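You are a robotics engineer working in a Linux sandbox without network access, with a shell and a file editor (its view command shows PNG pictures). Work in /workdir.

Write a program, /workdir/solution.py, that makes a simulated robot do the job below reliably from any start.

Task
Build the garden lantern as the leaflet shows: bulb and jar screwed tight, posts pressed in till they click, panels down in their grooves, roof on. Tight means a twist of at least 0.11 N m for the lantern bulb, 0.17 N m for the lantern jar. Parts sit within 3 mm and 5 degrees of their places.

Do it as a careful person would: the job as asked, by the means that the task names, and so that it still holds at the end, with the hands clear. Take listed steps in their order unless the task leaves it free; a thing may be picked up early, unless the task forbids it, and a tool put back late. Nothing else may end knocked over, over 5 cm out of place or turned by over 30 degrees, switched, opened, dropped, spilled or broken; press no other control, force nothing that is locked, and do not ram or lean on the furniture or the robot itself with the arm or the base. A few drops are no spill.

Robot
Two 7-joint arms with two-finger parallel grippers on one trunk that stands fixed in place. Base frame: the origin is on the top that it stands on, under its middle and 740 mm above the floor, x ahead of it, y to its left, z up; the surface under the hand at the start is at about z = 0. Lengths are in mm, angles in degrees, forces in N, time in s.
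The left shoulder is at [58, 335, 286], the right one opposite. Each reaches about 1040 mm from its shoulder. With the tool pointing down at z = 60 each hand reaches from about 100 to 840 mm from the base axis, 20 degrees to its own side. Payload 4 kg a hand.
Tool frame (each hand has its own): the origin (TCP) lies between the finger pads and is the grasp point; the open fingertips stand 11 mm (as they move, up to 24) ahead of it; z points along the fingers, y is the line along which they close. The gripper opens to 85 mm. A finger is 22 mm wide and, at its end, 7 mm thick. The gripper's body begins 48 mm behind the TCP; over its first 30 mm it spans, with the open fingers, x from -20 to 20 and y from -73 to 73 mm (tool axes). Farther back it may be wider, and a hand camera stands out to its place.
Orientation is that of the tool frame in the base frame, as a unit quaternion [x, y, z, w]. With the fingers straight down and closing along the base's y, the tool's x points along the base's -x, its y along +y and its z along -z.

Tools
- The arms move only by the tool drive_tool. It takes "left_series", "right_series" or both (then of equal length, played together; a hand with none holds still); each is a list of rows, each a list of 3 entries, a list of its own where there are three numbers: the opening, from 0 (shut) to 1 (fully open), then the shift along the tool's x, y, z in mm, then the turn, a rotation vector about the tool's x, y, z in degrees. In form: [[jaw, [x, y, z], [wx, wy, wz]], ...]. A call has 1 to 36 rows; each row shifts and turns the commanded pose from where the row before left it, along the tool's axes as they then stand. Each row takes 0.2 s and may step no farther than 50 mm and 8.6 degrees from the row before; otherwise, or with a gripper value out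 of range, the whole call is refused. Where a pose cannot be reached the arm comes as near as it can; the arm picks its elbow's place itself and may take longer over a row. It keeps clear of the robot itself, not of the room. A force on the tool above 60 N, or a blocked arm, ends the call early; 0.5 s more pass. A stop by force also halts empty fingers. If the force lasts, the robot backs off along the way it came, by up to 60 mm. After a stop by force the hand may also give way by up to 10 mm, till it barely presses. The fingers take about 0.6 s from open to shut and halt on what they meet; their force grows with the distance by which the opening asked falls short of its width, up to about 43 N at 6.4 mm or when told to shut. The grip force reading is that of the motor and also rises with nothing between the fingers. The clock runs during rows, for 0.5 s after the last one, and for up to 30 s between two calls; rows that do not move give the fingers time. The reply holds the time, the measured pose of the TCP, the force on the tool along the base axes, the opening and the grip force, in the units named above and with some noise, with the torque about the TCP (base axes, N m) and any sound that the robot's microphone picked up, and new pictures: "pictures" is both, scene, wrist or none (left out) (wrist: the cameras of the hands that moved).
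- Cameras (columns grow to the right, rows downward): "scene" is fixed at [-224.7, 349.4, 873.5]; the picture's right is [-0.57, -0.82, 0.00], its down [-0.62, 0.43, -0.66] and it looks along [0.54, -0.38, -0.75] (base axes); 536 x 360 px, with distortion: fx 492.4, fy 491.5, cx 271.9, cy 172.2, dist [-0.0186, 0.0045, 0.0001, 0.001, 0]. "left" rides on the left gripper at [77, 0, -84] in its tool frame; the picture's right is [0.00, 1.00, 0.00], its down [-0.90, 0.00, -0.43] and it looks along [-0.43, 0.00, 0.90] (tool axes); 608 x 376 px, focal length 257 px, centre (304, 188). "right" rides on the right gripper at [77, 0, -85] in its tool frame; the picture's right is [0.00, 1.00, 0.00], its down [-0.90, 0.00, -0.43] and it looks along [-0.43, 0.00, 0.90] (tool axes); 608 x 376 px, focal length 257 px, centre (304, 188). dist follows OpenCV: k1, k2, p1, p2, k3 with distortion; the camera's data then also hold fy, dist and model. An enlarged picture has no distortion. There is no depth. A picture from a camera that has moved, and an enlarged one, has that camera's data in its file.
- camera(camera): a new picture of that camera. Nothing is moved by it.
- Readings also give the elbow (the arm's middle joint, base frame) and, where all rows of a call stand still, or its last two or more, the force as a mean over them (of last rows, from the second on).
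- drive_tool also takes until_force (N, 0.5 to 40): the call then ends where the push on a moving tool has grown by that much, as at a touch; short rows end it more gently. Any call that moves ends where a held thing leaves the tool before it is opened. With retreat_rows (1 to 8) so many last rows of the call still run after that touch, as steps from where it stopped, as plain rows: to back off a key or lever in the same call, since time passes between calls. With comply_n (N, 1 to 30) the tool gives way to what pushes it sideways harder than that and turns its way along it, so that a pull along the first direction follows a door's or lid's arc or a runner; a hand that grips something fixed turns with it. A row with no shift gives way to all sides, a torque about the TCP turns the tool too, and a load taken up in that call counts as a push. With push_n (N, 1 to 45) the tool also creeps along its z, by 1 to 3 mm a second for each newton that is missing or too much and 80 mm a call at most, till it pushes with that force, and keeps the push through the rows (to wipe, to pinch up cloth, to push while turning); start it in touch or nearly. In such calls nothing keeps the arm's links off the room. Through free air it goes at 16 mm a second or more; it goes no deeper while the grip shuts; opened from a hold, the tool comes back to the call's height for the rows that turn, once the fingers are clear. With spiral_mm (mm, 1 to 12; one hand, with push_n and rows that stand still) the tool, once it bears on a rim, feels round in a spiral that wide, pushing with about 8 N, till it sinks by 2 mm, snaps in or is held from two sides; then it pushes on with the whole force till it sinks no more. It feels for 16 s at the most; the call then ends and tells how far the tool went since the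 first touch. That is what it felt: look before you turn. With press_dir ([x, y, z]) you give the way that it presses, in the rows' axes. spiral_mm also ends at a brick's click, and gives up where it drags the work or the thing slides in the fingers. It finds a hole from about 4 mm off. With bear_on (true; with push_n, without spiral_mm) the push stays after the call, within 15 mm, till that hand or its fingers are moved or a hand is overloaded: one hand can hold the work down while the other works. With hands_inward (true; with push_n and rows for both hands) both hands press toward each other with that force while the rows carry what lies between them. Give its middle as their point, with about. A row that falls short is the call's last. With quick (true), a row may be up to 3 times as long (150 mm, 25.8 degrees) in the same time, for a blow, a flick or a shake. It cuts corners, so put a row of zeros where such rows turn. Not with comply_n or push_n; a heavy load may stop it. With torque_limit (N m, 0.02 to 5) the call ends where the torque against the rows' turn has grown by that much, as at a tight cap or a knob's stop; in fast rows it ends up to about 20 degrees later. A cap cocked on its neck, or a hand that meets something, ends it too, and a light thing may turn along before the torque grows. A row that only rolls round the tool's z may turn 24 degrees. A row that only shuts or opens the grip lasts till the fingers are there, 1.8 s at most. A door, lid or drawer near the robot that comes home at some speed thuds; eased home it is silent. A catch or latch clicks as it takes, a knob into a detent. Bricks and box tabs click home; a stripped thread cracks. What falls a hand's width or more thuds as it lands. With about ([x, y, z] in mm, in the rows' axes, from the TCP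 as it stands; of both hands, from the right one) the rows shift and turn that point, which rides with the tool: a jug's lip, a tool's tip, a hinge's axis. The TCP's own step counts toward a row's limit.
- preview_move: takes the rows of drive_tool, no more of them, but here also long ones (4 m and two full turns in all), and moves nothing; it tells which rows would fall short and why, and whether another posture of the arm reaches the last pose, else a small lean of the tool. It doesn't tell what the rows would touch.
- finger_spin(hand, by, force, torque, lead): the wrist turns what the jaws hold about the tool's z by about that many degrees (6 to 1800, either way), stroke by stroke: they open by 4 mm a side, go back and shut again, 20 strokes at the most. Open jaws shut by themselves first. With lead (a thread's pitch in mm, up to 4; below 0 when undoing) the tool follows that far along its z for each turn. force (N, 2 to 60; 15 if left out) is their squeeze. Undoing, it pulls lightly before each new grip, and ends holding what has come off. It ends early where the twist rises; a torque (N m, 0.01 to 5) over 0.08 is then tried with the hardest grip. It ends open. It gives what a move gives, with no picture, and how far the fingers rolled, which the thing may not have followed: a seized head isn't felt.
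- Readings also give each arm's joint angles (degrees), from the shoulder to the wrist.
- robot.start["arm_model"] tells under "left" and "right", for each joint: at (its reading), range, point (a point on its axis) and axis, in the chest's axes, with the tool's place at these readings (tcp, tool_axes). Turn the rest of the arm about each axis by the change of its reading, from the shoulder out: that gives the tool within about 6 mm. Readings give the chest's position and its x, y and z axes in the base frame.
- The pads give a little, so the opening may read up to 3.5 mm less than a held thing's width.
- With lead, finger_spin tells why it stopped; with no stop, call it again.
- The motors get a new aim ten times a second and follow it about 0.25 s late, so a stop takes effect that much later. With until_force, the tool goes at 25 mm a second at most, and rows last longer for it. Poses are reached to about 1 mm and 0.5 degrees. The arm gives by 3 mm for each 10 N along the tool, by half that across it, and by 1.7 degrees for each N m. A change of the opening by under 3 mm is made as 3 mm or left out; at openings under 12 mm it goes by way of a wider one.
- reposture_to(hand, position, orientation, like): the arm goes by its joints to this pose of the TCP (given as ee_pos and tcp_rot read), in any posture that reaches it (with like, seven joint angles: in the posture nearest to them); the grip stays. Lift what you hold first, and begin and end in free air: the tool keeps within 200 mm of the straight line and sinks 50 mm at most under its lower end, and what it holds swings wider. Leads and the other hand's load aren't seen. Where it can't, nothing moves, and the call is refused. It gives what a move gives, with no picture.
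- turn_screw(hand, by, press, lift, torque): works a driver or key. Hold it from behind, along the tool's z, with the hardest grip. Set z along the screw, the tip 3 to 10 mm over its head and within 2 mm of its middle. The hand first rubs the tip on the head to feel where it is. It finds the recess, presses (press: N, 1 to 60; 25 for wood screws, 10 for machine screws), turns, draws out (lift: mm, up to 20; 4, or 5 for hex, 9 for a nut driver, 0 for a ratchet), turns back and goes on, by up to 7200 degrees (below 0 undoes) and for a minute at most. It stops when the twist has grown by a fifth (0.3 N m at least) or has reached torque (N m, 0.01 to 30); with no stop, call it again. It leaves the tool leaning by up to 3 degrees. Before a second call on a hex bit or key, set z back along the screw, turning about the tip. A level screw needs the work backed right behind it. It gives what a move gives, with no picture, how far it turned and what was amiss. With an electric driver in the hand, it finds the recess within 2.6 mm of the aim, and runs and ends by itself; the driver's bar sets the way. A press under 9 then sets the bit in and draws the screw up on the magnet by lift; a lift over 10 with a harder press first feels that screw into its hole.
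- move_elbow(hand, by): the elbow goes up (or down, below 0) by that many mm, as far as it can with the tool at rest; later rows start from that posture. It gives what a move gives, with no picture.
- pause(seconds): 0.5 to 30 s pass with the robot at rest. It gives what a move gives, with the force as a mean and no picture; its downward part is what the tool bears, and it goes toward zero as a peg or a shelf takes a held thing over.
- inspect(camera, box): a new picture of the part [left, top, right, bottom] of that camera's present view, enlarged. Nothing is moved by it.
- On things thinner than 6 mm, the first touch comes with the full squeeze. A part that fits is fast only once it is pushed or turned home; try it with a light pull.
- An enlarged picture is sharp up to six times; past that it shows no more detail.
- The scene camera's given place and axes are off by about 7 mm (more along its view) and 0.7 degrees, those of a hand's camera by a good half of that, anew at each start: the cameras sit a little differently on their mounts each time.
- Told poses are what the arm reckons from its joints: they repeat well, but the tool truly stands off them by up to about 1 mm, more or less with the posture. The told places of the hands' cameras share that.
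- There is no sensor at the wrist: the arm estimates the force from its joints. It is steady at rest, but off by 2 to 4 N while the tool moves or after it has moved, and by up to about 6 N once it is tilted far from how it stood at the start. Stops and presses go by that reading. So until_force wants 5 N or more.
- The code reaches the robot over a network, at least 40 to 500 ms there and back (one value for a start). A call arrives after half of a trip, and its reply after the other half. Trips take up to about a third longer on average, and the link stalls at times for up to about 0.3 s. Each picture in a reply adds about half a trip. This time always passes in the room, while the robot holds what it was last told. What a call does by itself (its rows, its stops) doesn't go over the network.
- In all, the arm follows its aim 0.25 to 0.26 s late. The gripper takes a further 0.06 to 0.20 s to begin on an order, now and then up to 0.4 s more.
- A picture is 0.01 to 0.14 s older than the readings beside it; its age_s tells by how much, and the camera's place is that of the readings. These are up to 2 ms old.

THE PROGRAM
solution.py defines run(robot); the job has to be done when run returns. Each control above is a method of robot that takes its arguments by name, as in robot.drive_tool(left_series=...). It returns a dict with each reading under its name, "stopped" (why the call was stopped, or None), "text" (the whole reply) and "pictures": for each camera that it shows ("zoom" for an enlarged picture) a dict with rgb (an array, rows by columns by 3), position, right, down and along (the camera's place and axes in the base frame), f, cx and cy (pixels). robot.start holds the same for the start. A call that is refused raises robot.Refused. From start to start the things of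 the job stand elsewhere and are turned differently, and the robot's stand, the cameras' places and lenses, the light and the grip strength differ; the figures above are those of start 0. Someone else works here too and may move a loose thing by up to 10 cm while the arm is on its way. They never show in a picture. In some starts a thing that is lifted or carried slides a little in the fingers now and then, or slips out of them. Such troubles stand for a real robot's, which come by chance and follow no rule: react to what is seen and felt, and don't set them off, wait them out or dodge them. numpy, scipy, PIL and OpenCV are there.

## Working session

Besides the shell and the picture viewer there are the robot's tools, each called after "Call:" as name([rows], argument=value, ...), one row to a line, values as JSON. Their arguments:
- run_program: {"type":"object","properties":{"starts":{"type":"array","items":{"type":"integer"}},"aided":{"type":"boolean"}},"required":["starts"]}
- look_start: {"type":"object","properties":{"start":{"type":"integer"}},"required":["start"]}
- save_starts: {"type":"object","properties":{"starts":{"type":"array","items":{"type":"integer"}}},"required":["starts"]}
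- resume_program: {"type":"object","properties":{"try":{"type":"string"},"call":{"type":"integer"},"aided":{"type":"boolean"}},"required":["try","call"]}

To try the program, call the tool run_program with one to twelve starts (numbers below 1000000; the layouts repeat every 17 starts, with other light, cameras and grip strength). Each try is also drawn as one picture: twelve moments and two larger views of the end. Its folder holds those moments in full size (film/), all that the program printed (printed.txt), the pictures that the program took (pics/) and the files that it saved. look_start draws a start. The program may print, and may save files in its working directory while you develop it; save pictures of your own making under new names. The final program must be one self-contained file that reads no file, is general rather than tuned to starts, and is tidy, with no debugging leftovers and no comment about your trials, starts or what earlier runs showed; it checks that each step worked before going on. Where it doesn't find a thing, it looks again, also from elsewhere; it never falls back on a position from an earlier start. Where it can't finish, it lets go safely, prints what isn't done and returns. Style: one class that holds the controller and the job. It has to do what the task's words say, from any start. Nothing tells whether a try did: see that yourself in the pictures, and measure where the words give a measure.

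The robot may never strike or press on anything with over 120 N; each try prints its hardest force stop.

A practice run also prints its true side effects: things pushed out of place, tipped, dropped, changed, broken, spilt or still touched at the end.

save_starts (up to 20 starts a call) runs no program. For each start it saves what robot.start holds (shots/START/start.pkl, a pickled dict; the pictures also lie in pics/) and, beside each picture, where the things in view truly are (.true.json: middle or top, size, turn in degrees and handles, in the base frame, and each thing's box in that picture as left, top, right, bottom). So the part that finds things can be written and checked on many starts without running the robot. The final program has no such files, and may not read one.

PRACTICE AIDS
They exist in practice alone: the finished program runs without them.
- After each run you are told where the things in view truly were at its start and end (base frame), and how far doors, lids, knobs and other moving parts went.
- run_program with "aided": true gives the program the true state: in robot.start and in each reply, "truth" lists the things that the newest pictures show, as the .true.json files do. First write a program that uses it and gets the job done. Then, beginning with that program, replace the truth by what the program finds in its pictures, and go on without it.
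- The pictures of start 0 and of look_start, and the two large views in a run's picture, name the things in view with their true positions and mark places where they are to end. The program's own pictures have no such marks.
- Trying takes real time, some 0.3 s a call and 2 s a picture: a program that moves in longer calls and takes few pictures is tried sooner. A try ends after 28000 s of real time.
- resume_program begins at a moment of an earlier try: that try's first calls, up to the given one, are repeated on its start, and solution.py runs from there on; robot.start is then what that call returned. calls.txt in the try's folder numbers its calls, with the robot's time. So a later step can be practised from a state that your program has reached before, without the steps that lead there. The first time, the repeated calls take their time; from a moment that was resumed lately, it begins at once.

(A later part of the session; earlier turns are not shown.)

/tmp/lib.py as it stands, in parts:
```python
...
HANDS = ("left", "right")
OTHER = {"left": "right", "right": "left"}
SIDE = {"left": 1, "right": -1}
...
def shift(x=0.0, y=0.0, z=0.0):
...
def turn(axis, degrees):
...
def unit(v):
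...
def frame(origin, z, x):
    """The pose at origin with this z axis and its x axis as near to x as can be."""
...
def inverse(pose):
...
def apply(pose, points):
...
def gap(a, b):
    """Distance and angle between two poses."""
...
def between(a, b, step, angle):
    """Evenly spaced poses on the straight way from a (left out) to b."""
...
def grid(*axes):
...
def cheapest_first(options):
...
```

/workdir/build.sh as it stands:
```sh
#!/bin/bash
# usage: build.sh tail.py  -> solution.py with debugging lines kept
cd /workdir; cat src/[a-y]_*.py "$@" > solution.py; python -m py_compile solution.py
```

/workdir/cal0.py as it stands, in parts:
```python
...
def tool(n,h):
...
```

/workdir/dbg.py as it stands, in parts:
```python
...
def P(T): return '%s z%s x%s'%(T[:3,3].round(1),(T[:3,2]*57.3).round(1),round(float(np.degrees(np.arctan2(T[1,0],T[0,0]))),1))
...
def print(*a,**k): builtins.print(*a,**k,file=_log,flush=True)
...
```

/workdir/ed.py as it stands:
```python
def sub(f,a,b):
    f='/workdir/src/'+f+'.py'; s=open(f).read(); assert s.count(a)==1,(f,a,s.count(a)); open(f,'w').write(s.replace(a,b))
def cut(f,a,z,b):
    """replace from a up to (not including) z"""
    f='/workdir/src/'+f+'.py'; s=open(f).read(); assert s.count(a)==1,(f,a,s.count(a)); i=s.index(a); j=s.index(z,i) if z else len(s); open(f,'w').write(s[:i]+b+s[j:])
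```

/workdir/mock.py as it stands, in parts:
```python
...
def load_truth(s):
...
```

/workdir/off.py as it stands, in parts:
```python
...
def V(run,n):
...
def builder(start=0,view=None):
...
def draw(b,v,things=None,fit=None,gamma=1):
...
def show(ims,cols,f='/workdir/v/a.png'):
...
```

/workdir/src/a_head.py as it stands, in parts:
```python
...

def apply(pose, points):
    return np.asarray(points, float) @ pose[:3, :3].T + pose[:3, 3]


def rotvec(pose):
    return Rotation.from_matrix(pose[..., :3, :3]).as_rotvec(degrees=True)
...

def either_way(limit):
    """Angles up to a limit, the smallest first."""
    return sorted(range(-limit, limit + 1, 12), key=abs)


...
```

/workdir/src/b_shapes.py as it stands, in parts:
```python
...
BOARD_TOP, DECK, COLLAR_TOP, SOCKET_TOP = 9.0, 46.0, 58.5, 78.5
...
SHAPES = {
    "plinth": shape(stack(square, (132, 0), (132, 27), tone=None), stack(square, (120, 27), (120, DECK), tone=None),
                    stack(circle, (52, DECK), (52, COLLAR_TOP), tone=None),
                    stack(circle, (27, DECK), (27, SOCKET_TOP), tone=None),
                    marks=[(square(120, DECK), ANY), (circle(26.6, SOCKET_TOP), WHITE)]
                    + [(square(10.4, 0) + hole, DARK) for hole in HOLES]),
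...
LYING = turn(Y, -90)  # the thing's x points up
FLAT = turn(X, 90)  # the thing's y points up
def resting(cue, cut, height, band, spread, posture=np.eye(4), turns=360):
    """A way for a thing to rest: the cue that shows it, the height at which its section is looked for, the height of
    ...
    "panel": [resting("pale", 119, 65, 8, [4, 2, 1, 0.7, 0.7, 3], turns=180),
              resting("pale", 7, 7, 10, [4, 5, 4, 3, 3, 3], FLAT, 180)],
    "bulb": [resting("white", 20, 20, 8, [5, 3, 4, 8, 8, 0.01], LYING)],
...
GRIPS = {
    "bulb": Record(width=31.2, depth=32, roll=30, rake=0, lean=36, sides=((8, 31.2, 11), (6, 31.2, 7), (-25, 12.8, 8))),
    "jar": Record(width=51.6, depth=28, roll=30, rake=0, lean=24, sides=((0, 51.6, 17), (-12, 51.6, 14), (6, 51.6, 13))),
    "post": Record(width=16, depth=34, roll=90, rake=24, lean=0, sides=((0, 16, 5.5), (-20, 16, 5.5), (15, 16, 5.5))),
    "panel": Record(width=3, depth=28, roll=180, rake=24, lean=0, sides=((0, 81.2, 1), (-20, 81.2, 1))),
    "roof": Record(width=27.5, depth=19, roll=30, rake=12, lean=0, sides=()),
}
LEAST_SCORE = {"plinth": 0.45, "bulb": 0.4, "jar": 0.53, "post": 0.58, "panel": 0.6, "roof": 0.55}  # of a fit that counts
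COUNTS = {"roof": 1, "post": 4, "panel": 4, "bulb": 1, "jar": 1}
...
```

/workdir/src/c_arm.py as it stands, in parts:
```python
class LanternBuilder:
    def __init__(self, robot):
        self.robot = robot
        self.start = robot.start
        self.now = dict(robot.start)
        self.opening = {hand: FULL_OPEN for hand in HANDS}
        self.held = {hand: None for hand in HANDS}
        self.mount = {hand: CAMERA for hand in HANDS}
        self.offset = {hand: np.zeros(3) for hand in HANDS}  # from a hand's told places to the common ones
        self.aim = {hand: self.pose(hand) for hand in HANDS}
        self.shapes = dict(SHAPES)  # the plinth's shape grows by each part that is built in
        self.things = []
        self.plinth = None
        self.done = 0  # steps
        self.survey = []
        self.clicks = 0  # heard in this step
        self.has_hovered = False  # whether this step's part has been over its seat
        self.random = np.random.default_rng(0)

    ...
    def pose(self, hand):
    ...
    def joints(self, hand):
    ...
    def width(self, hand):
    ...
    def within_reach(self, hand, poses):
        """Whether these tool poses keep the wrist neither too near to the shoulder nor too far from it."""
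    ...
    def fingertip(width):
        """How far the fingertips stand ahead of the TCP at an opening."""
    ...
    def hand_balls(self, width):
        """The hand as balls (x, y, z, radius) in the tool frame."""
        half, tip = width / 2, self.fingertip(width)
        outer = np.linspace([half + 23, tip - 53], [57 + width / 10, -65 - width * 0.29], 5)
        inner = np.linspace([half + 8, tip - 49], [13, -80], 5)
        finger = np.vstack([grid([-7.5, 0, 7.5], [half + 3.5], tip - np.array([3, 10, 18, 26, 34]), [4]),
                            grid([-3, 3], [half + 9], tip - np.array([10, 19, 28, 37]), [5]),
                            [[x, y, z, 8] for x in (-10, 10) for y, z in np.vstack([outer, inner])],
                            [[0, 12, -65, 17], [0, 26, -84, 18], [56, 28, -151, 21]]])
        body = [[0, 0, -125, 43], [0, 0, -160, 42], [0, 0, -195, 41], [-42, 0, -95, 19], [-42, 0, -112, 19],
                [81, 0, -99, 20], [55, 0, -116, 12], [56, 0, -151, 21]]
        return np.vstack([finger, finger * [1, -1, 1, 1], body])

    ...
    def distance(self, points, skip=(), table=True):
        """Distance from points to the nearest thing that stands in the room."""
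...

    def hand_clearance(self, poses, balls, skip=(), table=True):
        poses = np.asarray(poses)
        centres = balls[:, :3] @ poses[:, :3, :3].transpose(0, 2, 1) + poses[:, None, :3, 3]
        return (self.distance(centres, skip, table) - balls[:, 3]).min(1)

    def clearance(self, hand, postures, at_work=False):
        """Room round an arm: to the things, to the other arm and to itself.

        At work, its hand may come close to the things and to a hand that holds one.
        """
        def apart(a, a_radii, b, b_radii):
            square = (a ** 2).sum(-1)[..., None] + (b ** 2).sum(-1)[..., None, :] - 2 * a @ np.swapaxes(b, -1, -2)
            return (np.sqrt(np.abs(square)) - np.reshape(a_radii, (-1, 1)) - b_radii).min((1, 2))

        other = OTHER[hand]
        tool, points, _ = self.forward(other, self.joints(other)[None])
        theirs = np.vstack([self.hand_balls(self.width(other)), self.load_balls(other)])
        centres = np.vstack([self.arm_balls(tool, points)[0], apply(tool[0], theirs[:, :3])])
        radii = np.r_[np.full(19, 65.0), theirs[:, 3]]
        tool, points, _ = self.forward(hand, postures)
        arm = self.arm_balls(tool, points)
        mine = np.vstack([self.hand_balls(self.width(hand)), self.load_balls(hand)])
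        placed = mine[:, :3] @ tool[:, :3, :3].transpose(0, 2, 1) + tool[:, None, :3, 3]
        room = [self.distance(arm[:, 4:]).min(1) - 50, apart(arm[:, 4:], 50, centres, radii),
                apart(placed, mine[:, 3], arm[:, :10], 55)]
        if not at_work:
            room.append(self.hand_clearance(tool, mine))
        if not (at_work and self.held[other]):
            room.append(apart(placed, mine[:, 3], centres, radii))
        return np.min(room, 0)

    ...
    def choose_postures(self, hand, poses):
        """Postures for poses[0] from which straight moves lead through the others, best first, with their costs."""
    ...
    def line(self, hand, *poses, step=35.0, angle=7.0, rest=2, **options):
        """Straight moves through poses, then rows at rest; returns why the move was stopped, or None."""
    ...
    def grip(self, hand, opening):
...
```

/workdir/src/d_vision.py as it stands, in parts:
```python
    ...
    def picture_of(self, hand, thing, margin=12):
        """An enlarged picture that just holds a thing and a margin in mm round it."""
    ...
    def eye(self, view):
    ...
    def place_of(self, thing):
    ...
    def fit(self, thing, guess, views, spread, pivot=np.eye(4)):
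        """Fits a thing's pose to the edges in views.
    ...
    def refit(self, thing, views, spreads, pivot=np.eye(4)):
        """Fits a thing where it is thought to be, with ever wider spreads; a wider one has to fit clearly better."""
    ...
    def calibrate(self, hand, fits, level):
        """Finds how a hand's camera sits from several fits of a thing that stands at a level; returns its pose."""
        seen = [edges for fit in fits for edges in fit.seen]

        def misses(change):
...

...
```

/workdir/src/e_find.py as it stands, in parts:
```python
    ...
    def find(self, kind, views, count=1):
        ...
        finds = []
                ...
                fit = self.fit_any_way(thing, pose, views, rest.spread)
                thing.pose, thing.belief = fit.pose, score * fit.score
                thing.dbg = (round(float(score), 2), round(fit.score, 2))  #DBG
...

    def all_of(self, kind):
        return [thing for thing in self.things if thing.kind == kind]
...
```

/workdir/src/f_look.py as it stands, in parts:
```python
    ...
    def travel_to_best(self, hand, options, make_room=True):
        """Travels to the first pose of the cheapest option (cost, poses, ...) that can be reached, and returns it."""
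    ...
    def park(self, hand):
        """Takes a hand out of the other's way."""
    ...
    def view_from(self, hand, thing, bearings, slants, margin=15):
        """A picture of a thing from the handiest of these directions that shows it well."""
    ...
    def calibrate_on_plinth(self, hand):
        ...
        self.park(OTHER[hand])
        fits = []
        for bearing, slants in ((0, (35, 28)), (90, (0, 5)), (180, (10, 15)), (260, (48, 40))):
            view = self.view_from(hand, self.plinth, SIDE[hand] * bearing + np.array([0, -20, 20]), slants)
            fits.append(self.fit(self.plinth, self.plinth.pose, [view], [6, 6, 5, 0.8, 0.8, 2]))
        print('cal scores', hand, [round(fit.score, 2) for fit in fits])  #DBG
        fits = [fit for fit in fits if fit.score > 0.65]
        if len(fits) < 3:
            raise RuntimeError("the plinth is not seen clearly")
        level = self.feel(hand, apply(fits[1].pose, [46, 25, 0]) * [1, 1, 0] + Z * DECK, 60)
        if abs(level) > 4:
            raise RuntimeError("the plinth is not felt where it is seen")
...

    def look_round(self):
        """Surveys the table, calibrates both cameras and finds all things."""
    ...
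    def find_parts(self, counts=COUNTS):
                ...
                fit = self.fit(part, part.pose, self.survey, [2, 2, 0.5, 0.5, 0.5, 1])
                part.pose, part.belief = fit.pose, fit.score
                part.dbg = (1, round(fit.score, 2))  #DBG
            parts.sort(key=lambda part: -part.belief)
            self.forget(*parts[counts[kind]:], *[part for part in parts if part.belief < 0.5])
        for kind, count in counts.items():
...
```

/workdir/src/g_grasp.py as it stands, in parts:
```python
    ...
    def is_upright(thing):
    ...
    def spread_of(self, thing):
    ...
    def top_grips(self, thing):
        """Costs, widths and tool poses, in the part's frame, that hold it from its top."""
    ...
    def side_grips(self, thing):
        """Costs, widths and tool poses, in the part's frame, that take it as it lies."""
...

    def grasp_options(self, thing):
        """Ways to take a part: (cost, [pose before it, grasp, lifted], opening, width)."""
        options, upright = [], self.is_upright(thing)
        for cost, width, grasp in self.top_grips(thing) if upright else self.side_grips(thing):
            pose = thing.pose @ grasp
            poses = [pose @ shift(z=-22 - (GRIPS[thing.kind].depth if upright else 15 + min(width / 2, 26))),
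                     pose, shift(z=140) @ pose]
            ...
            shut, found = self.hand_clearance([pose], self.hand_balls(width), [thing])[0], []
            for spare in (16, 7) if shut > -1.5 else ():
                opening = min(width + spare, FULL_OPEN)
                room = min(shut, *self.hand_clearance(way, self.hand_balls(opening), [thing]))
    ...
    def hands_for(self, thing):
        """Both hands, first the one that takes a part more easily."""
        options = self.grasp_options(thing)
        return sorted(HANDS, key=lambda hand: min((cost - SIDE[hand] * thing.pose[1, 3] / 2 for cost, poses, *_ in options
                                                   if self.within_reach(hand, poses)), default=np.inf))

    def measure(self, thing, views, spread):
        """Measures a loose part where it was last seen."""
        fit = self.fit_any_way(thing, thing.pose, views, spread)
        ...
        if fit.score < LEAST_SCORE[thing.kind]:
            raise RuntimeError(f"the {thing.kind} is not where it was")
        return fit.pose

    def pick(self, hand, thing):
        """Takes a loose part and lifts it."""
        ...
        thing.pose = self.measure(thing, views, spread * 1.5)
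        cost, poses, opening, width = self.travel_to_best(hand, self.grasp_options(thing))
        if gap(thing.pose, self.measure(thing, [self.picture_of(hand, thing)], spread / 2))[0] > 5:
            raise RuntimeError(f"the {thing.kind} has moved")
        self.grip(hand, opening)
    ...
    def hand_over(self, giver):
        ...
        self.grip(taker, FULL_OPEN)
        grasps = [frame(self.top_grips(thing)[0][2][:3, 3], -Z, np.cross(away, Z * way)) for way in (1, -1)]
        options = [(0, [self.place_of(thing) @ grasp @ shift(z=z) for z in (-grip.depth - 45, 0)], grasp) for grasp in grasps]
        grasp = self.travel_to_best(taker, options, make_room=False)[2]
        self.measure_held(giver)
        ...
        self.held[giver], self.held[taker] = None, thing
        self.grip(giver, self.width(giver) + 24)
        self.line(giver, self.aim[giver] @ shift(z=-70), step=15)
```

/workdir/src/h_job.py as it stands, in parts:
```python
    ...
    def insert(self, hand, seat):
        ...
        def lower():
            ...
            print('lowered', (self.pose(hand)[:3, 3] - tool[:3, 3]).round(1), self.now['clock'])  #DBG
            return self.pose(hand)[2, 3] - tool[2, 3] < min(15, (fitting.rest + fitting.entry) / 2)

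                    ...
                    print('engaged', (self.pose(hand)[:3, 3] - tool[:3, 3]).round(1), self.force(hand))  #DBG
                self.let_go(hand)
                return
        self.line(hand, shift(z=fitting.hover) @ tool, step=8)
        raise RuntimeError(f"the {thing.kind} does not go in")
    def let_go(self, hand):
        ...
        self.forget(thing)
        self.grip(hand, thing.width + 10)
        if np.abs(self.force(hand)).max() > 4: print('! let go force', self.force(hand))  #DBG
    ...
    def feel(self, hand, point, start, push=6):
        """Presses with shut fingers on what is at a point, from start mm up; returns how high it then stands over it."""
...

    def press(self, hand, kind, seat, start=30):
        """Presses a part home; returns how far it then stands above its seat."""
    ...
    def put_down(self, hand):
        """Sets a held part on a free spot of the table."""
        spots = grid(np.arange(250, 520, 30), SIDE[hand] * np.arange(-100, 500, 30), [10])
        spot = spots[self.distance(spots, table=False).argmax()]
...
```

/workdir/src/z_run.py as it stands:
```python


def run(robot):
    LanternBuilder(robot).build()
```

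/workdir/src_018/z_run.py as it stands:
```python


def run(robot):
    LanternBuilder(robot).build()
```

```bash
cd /workdir && python - <<'E'
from ed import *
sub('b_shapes','width=3, depth=28, roll=180, rake=24','width=3, depth=48, roll=180, rake=36')
sub('b_shapes','''rake=0, lean=24, sides=((0, 51.6, 17), (-12, 51.6, 14), (6, 51.6, 13))),''','''rake=0, lean=36,
                  sides=((0, 51.6, 17), (-12, 51.6, 14), (6, 51.6, 13), (-12, 51.6, 9), (-14, 51.6, 6))),''')
sub('b_shapes','"panel": 0.6,','"panel": 0.68,')
sub('b_shapes','resting("pale", 7, 7, 10, [4, 5, 4, 3, 3, 3], FLAT, 180)','resting("pale", 9, 9, 10, [4, 7, 4, 7, 3, 7], FLAT, 180)')
# ball distance as a plain helper
cut('c_arm','        def apart(a','        other = OTHER[hand]','')
sub('a_head','''def either_way''','''def apart(a, a_radii, b, b_radii):
    """The least distance between two sets of balls, or between those of two batches."""
    squares = (a ** 2).sum(-1)[..., None] + (b ** 2).sum(-1)[..., None, :] - 2 * a @ np.swapaxes(b, -1, -2)
    return (np.sqrt(np.abs(squares)) - np.reshape(a_radii, (-1, 1)) - b_radii).min((-2, -1))


def either_way''')
sub('a_head','''def apply(pose, points):
    return np.asarray(points, float) @ pose[:3, :3].T + pose[:3, 3]
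''','''def apply(pose, points):
    """Points moved by a pose, or by each of a batch of poses."""
    origin = pose[:, None, :3, 3] if pose.ndim == 3 else pose[:3, 3]
    return np.asarray(points, float) @ np.swapaxes(pose[..., :3, :3], -1, -2) + origin
''')
sub('c_arm','''        poses = np.asarray(poses)
        centres = balls[:, :3] @ poses[:, :3, :3].transpose(0, 2, 1) + poses[:, None, :3, 3]
        return (self.distance(centres, skip, table) - balls[:, 3]).min(1)
''','''        return (self.distance(apply(np.asarray(poses), balls[:, :3]), skip) - balls[:, 3]).min(1)
''')
sub('c_arm','def hand_clearance(self, poses, balls, skip=(), table=True)','def hand_clearance(self, poses, balls, skip=())')
sub('c_arm','placed = mine[:, :3] @ tool[:, :3, :3].transpose(0, 2, 1) + tool[:, None, :3, 3]','placed = apply(tool, mine[:, :3])')
sub('c_arm','grid([-3, 3], [half + 9]','grid([-3, 3], [half + 8]')
sub('c_arm','np.r_[np.full(19, 65.0), theirs[:, 3]]','np.r_[np.full(4, 50), np.full(15, 62), theirs[:, 3]]')
# hand-over aware of the giver
sub('g_grasp','''    def grasp_options(self''','''    def takings(self, thing, grasp, width):
        """Costs and tool poses, in the part's frame, that take it by its top from a hand that holds it by grasp."""
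        theirs, mine = self.hand_balls(width + 8), self.hand_balls(GRIPS[thing.kind].width + 16)
        costs, _, poses = zip(*self.top_grips(thing))
        rooms = apart(apply(np.array(poses), mine[:, :3]), mine[:, 3], apply(grasp, theirs[:, :3]), theirs[:, 3])
        return [(cost + 25 * max(0, 10 - room), pose) for cost, pose, room in zip(costs, poses, rooms) if room > 3]

    def grasp_options(self''')
sub('g_grasp','''            for spare in (16, 7) if shut > -1.5 else ():
''','''            for spare in (16, 7) if shut > -1.5 and (upright or self.takings(thing, grasp, width)) else ():
''')
cut('g_grasp','''        grasps = [frame(self.top''','''        grasp = self.travel_to_best(taker''','''        options = [(cost, [self.place_of(thing) @ grasp @ shift(z=z) for z in (-grip.depth - 45, 0)], grasp)
                   for cost, grasp in self.takings(thing, inverse(thing.in_hand), thing.width)]
''')
sub('g_grasp','''        if gap(thing.pose, self.measure(thing, [self.picture_of(hand, thing)], spread / 2))[0] > 5:
''','''        if np.hypot(*(thing.pose - self.measure(thing, [self.picture_of(hand, thing)], spread / 2))[:2, 3]) > 5:
''')
sub('g_grasp','self.width(giver) + 24','self.width(giver) + 16')
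sub('h_job','min(15, (fitting','min(35, (fitting')
sub('h_job','seat, start=30):','seat, start=40):')
sub('h_job','thing.width + 10)','thing.width + 9.5)')
# calibration
cut('f_look','''        fits = []
        for bearing, slants''','    def look_round','''        views = [self.view_from(hand, self.plinth, SIDE[hand] * bearing + np.array([0, -20, 20]), slants, margin=25)
                 for bearing, slants in ((0, (35, 28)), (90, (0, 5)), (180, (10, 15)), (260, (48, 40)))]
        spreads = [[play, play, play, 0.8, 0.8, 2] for play in (4, 9, 16)]
        seen = self.calibrate(hand, [self.refit(self.plinth, [view], spreads) for view in views], 0)
        level = self.feel(hand, apply(seen, [46, 25, 0]) * [1, 1, 0] + Z * DECK, 60)
        if abs(level) > 4:
            raise RuntimeError("the plinth is not felt where it is seen")
        return self.calibrate(hand, [self.fit(self.plinth, seen, [view], [1, 1, 1, 0.3, 0.3, 0.5]) for view in views], level)

''')
sub('d_vision','''        seen = [edges for fit in fits for edges in fit.seen]
''','''        print('cal scores', hand, [round(fit.score, 2) for fit in fits])  #DBG
        fits = [fit for fit in fits if fit.score > 0.65]
        seen = [edges for fit in fits for edges in fit.seen]
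        if len(fits) < 3:
            raise RuntimeError("the plinth is not seen clearly")
''')
sub('d_vision','from several fits of a thing that stands at a level; returns its pose.','from fits of the plinth, which stands at a level; returns its pose.')
# phantoms
sub('g_grasp','''            raise RuntimeError(f"the {thing.kind} is not where it was")''','''            self.misses.append(Record(kind=thing.kind, pose=thing.pose))
            raise RuntimeError(f"the {thing.kind} is not where it was")''')
sub('c_arm','''        self.survey = []
''','''        self.survey = []
        self.misses = []  # finds that a close look did not bear out
''')
sub('e_find','thing.pose, thing.belief = fit.pose, score * fit.score','thing.pose, thing.belief = fit.pose, score * fit.score * self.trust(kind, fit.pose)')
sub('e_find','''    def all_of(''','''    def trust(self, kind, pose):
        return 0.5 ** sum(miss.kind == kind and gap(miss.pose, pose)[0] < 20 for miss in self.misses)

    def all_of(''')
sub('f_look','part.pose, part.belief = fit.pose, fit.score','part.pose, part.belief = fit.pose, fit.score * self.trust(kind, fit.pose)')
sub('f_look','part.belief < 0.5]','part.belief < 0.85 * LEAST_SCORE[kind]]')
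cut('h_job','''        spots = grid(np.arange(250''','        self.let_go(hand)\n\n    def build','''        spots = grid(np.arange(250, 600, 30), SIDE[hand] * np.arange(-100, 560, 30), [10])
        options = [(-room, [frame(spot + Z * z, -Z, self.aim[hand][:3, 0]) for z in (280, 0)])
                   for spot, room in zip(spots, np.minimum(self.distance(spots, table=False), 120) * 10)]
        self.line(hand, self.travel_to_best(hand, options)[1][1], step=4, until_force=7)
''')
E
./build.sh dbg.py src/z_run.py; cat > t9.py <<'E'
from off import *
def load(run,n,kind,p):
    v=V(run,n);b=builder(5,v);t=min(b.all_of(kind),key=lambda t:np.linalg.norm(t.pose[:2,3]-p));return b,t,v
b,t,v=load('021_start32',33,'jar',(304,100));t.pose=b.measure(t,[Record(n=0,**vars(v)),V('021_start32',34)],b.spread_of(t)*1.5)
t0=time.time();O=cheapest_first(b.grasp_options(t));print(len(O),time.time()-t0)
for c,p,o,w in O[:6]: print(int(c),P(p[1]),o,(inverse(t.pose)@p[1])[:3,3],b.hand_clearance([p[1]],b.hand_balls(o),[t]),len(b.takings(t,inverse(t.pose)@p[1],w)))
for k in ('bulb','jar','post','panel'):
    t=Record(kind=k,pose=FLAT if k=='panel' else LYING)
    print(k,[(round(np.degrees(np.arcsin(g[2,2]))),len(T:=b.takings(t,g,w)),int(min([c for c,_ in T]+[999]))) for c,w,g in t and b.side_grips(t) if abs(g[0 if k=='panel' else 1,2])<1e-6][:42:1])
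b,t,v=load('021_start43',90,'panel',(200,355))
O=b.grasp_options(t)
for h in HANDS:
    b.park(OTHER[h]);print(h,b.joints(OTHER[h]).round(),[(int(c),b.within_reach(h,p),b.choose_postures(h,p)[1][:1].round().tolist()) for c,p,o,w in O]);b.park(h)
E
python t9.py
```

```text
measure jar [304.2 100.6  27. ] z[55.7 12.6  5. ] x-167.1 0.73 moved [2.1 4.6] v 0
0 0.6415209770202637
bulb [(0, 2, 43), (0, 2, 43), (-12, 2, 117), (12, 2, 55), (12, 2, 55), (-12, 2, 54), (-24, 0, 999), (24, 2, 55), (24, 2, 55), (-24, 0, 999), (-36, 0, 999), (36, 2, 36), (36, 2, 36), (-36, 0, 999), (0, 2, 57), (0, 2, 57), (-12, 2, 59), (12, 2, 49), (12, 2, 49), (-12, 2, 59), (-24, 0, 999), (24, 2, 52), (24, 2, 52), (-24, 0, 999), (-36, 0, 999), (36, 2, 15), (36, 2, 15), (-36, 0, 999), (0, 12, 0), (0, 12, 0), (-12, 12, 0), (12, 12, 0), (12, 12, 0), (-12, 12, 0), (-24, 0, 999), (24, 12, 0), (24, 12, 0), (-24, 2, 0), (-36, 0, 999), (36, 12, 0), (36, 12, 0), (-36, 1, 6)]
jar [(0, 12, 0), (0, 12, 0), (-12, 5, 21), (12, 12, 0), (12, 12, 0), (-12, 8, 21), (-24, 0, 999), (24, 12, 0), (24, 12, 0), (-24, 2, 100), (-36, 0, 999), (36, 12, 0), (36, 12, 0), (-36, 0, 999), (0, 12, 0), (0, 12, 0), (-12, 10, 0), (12, 12, 0), (12, 12, 0), (-12, 12, 0), (-24, 4, 114), (24, 12, 0), (24, 12, 0), (-24, 10, 0), (-36, 0, 999), (36, 12, 0), (36, 12, 0), (-36, 2, 89), (0, 12, 0), (0, 12, 0), (-12, 1, 154), (12, 12, 0), (12, 12, 0), (-12, 4, 0), (-24, 0, 999), (24, 12, 0), (24, 12, 0), (-24, 0, 999), (-36, 0, 999), (36, 10, 0), (36, 10, 0), (-36, 0, 999)]
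post [(0, 19, 0), (0, 20, 0), (0, 20, 0), (0, 20, 0), (0, 19, 45), (0, 20, 45)]
panel [(0, 14, 0), (0, 14, 0), (0, 14, 0), (0, 14, 0)]
left [-65.   6. -55.  86.   5.  91. 100.] [(0, False, []), (0, False, []), (96, False, []), (96, False, []), (96, False, []), (96, False, []), (192, False, []), (192, False, []), (192, False, []), (192, False, []), (288, False, []), (288, False, []), (288, False, []), (288, False, [])]
right [-30.   3. -15.  87.   1.  91. 105.] [(0, False, []), (0, False, []), (96, True, []), (96, False, []), (96, False, []), (96, True, []), (192, True, []), (192, False, []), (192, False, []), (192, True, []), (288, True, [220.0]), (288, False, []), (288, False, []), (288, True, [221.0])]
```

```bash
cd /workdir && cat > t9.py <<'E'
from off import *
def load(run,n,kind,p):
    v=V(run,n);b=builder(5,v);t=min(b.all_of(kind),key=lambda t:np.linalg.norm(t.pose[:2,3]-p));return b,t,v
b,t,v=load('021_start32',33,'jar',(304,100));vs=[Record(n=0,**vars(v)),V('021_start32',34)];t.pose=b.measure(t,vs,b.spread_of(t)*1.5)
print([x for x in mock.load_truth(15) if 'jar' in x['name']]);pl=b.all_of('plinth')[0];print(P(inverse(pl.pose)@t.pose),[P(x.pose) for x in b.all_of('board')])
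show([draw(b,v) for v in vs],2)
down=-t.pose[2,:3]*[1,1,0];T=b.things
for along,past in ((-14,9),(-14,6)):
  for lean in (-42,-36,-30,-24,-18,18,24,30,36,42):
    r=[]
    g=t.pose@turn(Z,lean)@frame(Z*along,down,Z)@shift(z=past-b.fingertip(51.6))
    if g[1,2]>0: continue
    for k in ('none','plinth','board','panel','racks'):
        b.things=[x for x in T if x.kind==k];B=b.hand_balls(58.6);r.append((k,round(float((b.distance(apply(g,B[:,:3]),table=k=='none')-B[:,3]).min()),1)))
    print(along,past,lean,r)
E
python t9.py
```

```text
measure jar [304.2 100.6  27. ] z[55.7 12.6  5. ] x-167.1 0.73 moved [2.1 4.6] v 0
[{'name': 'lantern jar', 'centre': [304.0, 101.0, 27.0], 'size': [52.0, 52.0, 95.0], 'yaw': -14.0, 'tilt': 87, 'foot_top_z': [-2.0, 56.0], 'box': [253, 140, 273, 171]}]
[28.1 92.7 27. ] z[57.1 -1.4  5. ] x178.7 ['[285.4 237.   -1.1] z[-0.  -0.  57.3] x-0.5', '[ 286.3 -238.4   -0.6] z[-0.  -0.1 57.3] x175.9']
-14 9 -42 [('none', -4.0), ('plinth', 1.5), ('board', -5.3), ('panel', -5.8), ('racks', 18.3)]
-14 9 -36 [('none', -1.7), ('plinth', -0.7), ('board', -6.6), ('panel', 11.3), ('racks', 23.9)]
-14 9 -30 [('none', 0.9), ('plinth', -3.0), ('board', -3.7), ('panel', 28.5), ('racks', 24.4)]
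-14 9 -24 [('none', 3.8), ('plinth', -5.1), ('board', -2.8), ('panel', 41.1), ('racks', 24.7)]
-14 9 -18 [('none', 6.8), ('plinth', -6.7), ('board', -1.0), ('panel', 47.8), ('racks', 28.2)]
-14 6 -42 [('none', -1.8), ('plinth', 3.5), ('board', -7.3), ('panel', -5.7), ('racks', 18.4)]
-14 6 -36 [('none', 0.7), ('plinth', 1.2), ('board', -4.7), ('panel', 11.7), ('racks', 23.9)]
-14 6 -30 [('none', 3.5), ('plinth', -1.5), ('board', -3.0), ('panel', 29.2), ('racks', 24.4)]
-14 6 -24 [('none', 6.5), ('plinth', -3.8), ('board', -1.3), ('panel', 39.9), ('racks', 25.9)]
-14 6 -18 [('none', 9.6), ('plinth', -5.8), ('board', 1.8), ('panel', 46.9), ('racks', 27.6)]
```

View /workdir/v/a.png

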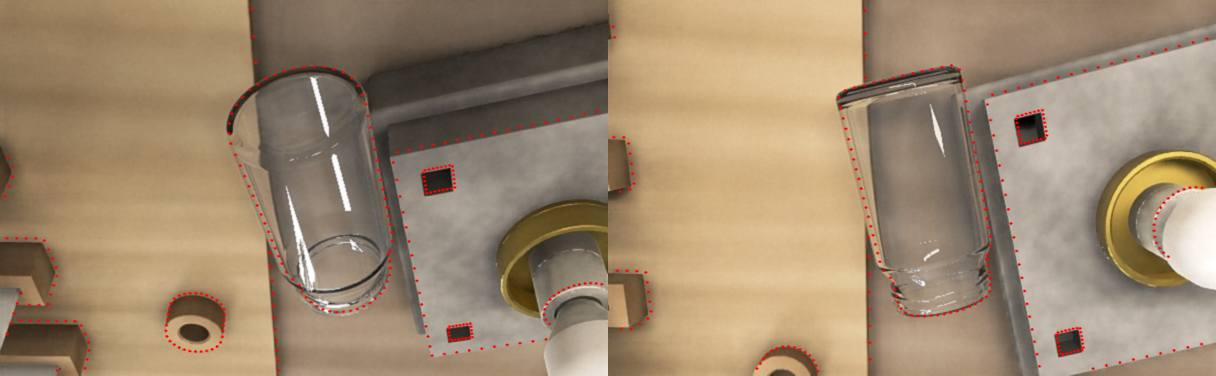

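```bash
cd /workdir && python - <<'E'
from ed import *
sub('b_shapes','''rake=0, lean=36,
                  sides=((0, 51.6, 17), (-12, 51.6, 14), (6, 51.6, 13), (-12, 51.6, 9), (-14, 51.6, 6))),''','''rake=0, lean=24, sides=((0, 51.6, 17), (-12, 51.6, 14), (6, 51.6, 13))),''')
sub('g_grasp','''    def grasp_options(self, thing):
        """Ways to take a part: (cost, [pose before it, grasp, lifted], opening, width)."""''','''    def grasp_options(self, thing, moved=np.eye(4)):
        """Ways to take a part, after it is moved so: (cost, [pose before it, grasp, lifted], opening, width)."""''')
sub('g_grasp','pose = thing.pose @ grasp\n','pose = moved @ thing.pose @ grasp\n')
sub('g_grasp','''    def pick(self''','''    def shove(self, hand, thing):
        """Slides a lying part with shut fingers to where there is room to take it."""
        points, options = apply(thing.pose, SHAPES[thing.kind].points), []
        tip = thing.pose[:3, 3] - Z * 0.7 * GRIPS[thing.kind].sides[0][2]
        for bearing, far in grid(range(0, 360, 90), (30, 70, 110)):
            way = apply(turn(Z, bearing), unit(thing.pose[:3, 2] * [1, 1, 0]))
            room = self.distance(points + np.linspace(0, way * far, 12)[:, None], [thing], table=False).min(1)
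            if room.min() < min(room[0], 0) - 2.5:
                continue
            behind = ((points - tip) @ way).min() - 13
            for cost, *_ in cheapest_first(self.grasp_options(thing, shift(*way * far)))[:1]:
                for side in (1, -1):
                    poses = [frame(tip + way * (behind + along) + Z * (self.fingertip(0) + up), -Z, np.cross(way, Z * side))
                             for along, up in ((-12, 70), (-12, 0), (far, 0), (far - 12, 0), (far - 12, 70))]
                    track = [pose for a, b in zip(poses, poses[1:]) for pose in between(a, b, 10, 5)]
                    if self.hand_clearance(track, self.hand_balls(0), [thing]).min() > -1:
                        options.append((cost + far, poses))
        poses = self.travel_to_best(hand, options)[1]
        self.grip(hand, 0)
        self.line(hand, *poses[1:], step=4, until_force=10)

    def pick(self''')
sub('g_grasp','''        cost, poses, opening, width = self.travel_to_best(hand, self.grasp_options(thing))
''','''        options = self.grasp_options(thing)
        if not options and not self.is_upright(thing):
            self.shove(hand, thing)
            raise RuntimeError(f"the {thing.kind} had to be slid clear")
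        cost, poses, opening, width = self.travel_to_best(hand, options)
''')
E
./build.sh dbg.py src/z_run.py; cat > t9.py <<'E'
from off import *
def load(run,n,kind,p):
    v=V(run,n);b=builder(5,v);t=min(b.all_of(kind),key=lambda t:np.linalg.norm(t.pose[:2,3]-p));return b,t,v
b,t,v=load('021_start32',33,'jar',(304,100));vs=[Record(n=0,**vars(v)),V('021_start32',34)];t.pose=b.measure(t,vs,b.spread_of(t)*1.5)
f=b.travel_to_best
def g(h,o,**k): print([(int(c),p[2][:3,3].round()) for c,p in o]);return f(h,o,**k)
b.travel_to_best=g;b.shove('left',t)
E
python t9.py
```

```text
measure jar [304.2 100.6  27. ] z[55.7 12.6  5. ] x-167.1 0.73 moved [2.1 4.6] v 0
[(102, array([312., 102.,  39.])), (110, array([257.,  90.,  39.]))]
```

```bash
cd /workdir && python - <<'E'
from ed import *
sub('g_grasp','''            room = self.distance(points + np.linspace(0, way * far, 12)[:, None], [thing], table=False).min(1)
            if room.min() < min(room[0], 0) - 2.5:
                continue
''','''            room = self.distance(points + np.linspace(0, way * far, 12)[:, None], [thing], table=False)
            rubbing = max(0, (np.minimum(room[0], 0) - room).max())
            if rubbing > 4:
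                continue
''')
sub('g_grasp','(cost + far, poses)','(cost + far + 50 * rubbing, poses)')
E
./build.sh dbg.py src/z_run.py; python t9.py;  export OMP_NUM_THREADS=1 OPENBLAS_NUM_THREADS=1; (timeout 500 python mockjob.py 2 4 6 13 15 7 > /tmp/m1.txt 2>&1 &  timeout 500 python mockjob.py 9 12 14 26 8 3 > /tmp/m2.txt 2>&1; wait); cat /tmp/m1.txt /tmp/m2.txt
```

```text
measure jar [304.2 100.6  27. ] z[55.7 12.6  5. ] x-167.1 0.73 moved [2.1 4.6] v 0
[(163, array([312., 102.,  39.])), (110, array([257.,  90.,  39.]))]
2 ok clock 971 calls 397 cpu 54 The lantern is built. picks r194 l0 r192 r192 r192 r96 r0 l192 l0 l0 r0
4 ok clock 914 calls 385 cpu 47 The lantern is built. picks l69 l0 r96 r96 r0 r0 l288 l96 l0 l0 r0
6 ok clock 902 calls 372 cpu 44 The lantern is built. picks l111 l0 r96 r96 r0 r0 l288 l0 l0 l0 r0
13 ok clock 860 calls 361 cpu 40 The lantern is built. picks l50 l68 r192 r192 r96 r96 l192 l0 l0 l0 r0
15 ok clock 923 calls 387 cpu 45 The lantern is built. picks l68 l50 r192 r192 r96 r0 r0 l192 l0 l0 r0
7 ok clock 898 calls 367 cpu 45 The lantern is built. picks l43 l86 r96 r96 r96 r96 l192 l0 l0 l0 r0
9 ok clock 922 calls 388 cpu 52 The lantern is built. picks l213 l36 r192 r192 r96 r0 r96 l192 l0 l0 r0
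12 ok clock 885 calls 369 cpu 48 The lantern is built. picks l99 l0 r192 r96 r96 r0 l192 l0 l0 l0 r0
14 ok clock 902 calls 376 cpu 46 The lantern is built. picks l0 l48 r192 r192 r192 r192 r0 l96 l0 l0 r0
26 ok clock 902 calls 377 cpu 46 The lantern is built. picks l213 l18 r192 r192 r96 r0 r96 l192 l0 l0 r0
8 ok clock 907 calls 379 cpu 45 The lantern is built. picks l18 l0 r96 r96 r96 r0 l192 l0 l0 l0 r0
3 ok clock 892 calls 374 cpu 45 The lantern is built. picks l27 l0 r96 r96 r96 r96 l192 l0 l0 l0 r0
```

```bash
cd /workdir && ls && wc -l src/*.py solution.py && cat build.sh && cat dbg.py && ls runs | tail -20
```

```text
__pycache__
build.sh
cal0.pkl
cal0.py
cal8.pkl
dbg.py
dv.py
e1.py
e2.py
e3.py
e4.py
e5.py
e6.py
e7.py
ed.py
exlib.py
kin0.py
meas.py
mock.py
mockjob.py
mont.py
off.py
pc.py
pics
pv.py
runs
shots
show_truth.py
sm.py
solution.py
src
src_018
start0
t1.py
t2.py
t3.py
t4.py
t5.py
t6.py
t7.py
t8.py
t9.py
v
    91 src/a_head.py
   131 src/b_shapes.py
   311 src/c_arm.py
   205 src/d_vision.py
   126 src/e_find.py
   144 src/f_look.py
   159 src/g_grasp.py
   195 src/h_job.py
     4 src/z_run.py
  1405 solution.py
  2771 total
#!/bin/bash
# usage: build.sh tail.py  -> solution.py with debugging lines kept
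cd /workdir; cat src/[a-y]_*.py "$@" > solution.py; python -m py_compile solution.py

import pickle,time
np.set_printoptions(suppress=True,precision=2,linewidth=170)
_pic=LanternBuilder.picture
def _picture(self,hand,box):
    v=_pic(self,hand,box); self.npic=getattr(self,'npic',0)+1
    d=dict(vars(v)); d['rgb']=v.rgb.round().astype(np.uint8)
    d.update(mount=dict(self.mount),offset=dict(self.offset),shapes=dict(plinth=self.shapes['plinth']),things=[(t.kind,self.place_of(t)) for t in self.things],clock=self.now['clock'])
    pickle.dump(d,open('v%03d.pkl'%self.npic,'wb')); v.n=self.npic
    return v
LanternBuilder.picture=_picture
def P(T): return '%s z%s x%s'%(T[:3,3].round(1),(T[:3,2]*57.3).round(1),round(float(np.degrees(np.arctan2(T[1,0],T[0,0]))),1))
def truth(b):
    out={}
    for c in('scene','left','right'):
        for t in b.robot.camera(camera=c)['truth']: out[(t['name'],tuple(t['centre']))]=t
    return list(out.values())
import builtins,os
_log=open('log.txt','a') if os.path.exists('printed.txt') else None
def print(*a,**k): builtins.print(*a,**k,file=_log,flush=True)
def brief(b,h,tag=''):
    skip=('clock','left_','right_','chest','left joints','right joints')
    extra=[l for l in b.now['text'].split('\n') if not l.startswith(skip)]
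    print(tag,'t',b.now['clock'],'p',b.pose(h)[:3,3].round(1),'F',b.force(h),'T',b.now[h+'_torque'],'w',b.width(h),'j7',b.joints(h)[6],'|',' / '.join(extra).replace('the commanded pose','cp')[:230])
def save(b,name):
    d={k:v for k,v in vars(b).items() if k not in('robot','survey','dbg')}; d['now']={k:v for k,v in b.now.items() if k!='pictures'}
    pickle.dump((d,b.start),open(name+'.ck','wb'))
def restore(robot,path):
    d,start=pickle.load(open('/workdir/runs/'+path+'.ck','rb'))
    b=LanternBuilder.__new__(LanternBuilder); vars(b).update(d); b.robot=robot; b.start=start; b.survey=[]; b.now.update(robot.start); b.npic=0
    return b
def tru(b,h,name,goal):
    if 'truth' not in b.start: return
    ts=b.robot.camera(camera=h).get('truth',[]); pl=[t for t in ts if 'plinth' in t['name']]
    ts=[t for t in ts if t['name'].endswith(name)]
    if ts:
        t=max(ts,key=lambda t:t['centre'][2]); print('   TRUE off',(t['centre']-goal[:3,3]).round(1),'tilt',t['tilt'],'plinth off',[(p['centre']-b.plinth.pose[:3,3])[:2].round(1) for p in pl])
def checkpoint(b):
    b.call('pause',seconds=.5); save(b,'step%d'%b.done)
018_start26
018_start29
019_start19
020_start19
021_start27
021_start28
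021_start30
021_start32
021_start33
021_start34
021_start36
021_start38
021_start40
021_start43
021_start65
022_start28
023_start28
024_start34
025_start34
026_start28
```

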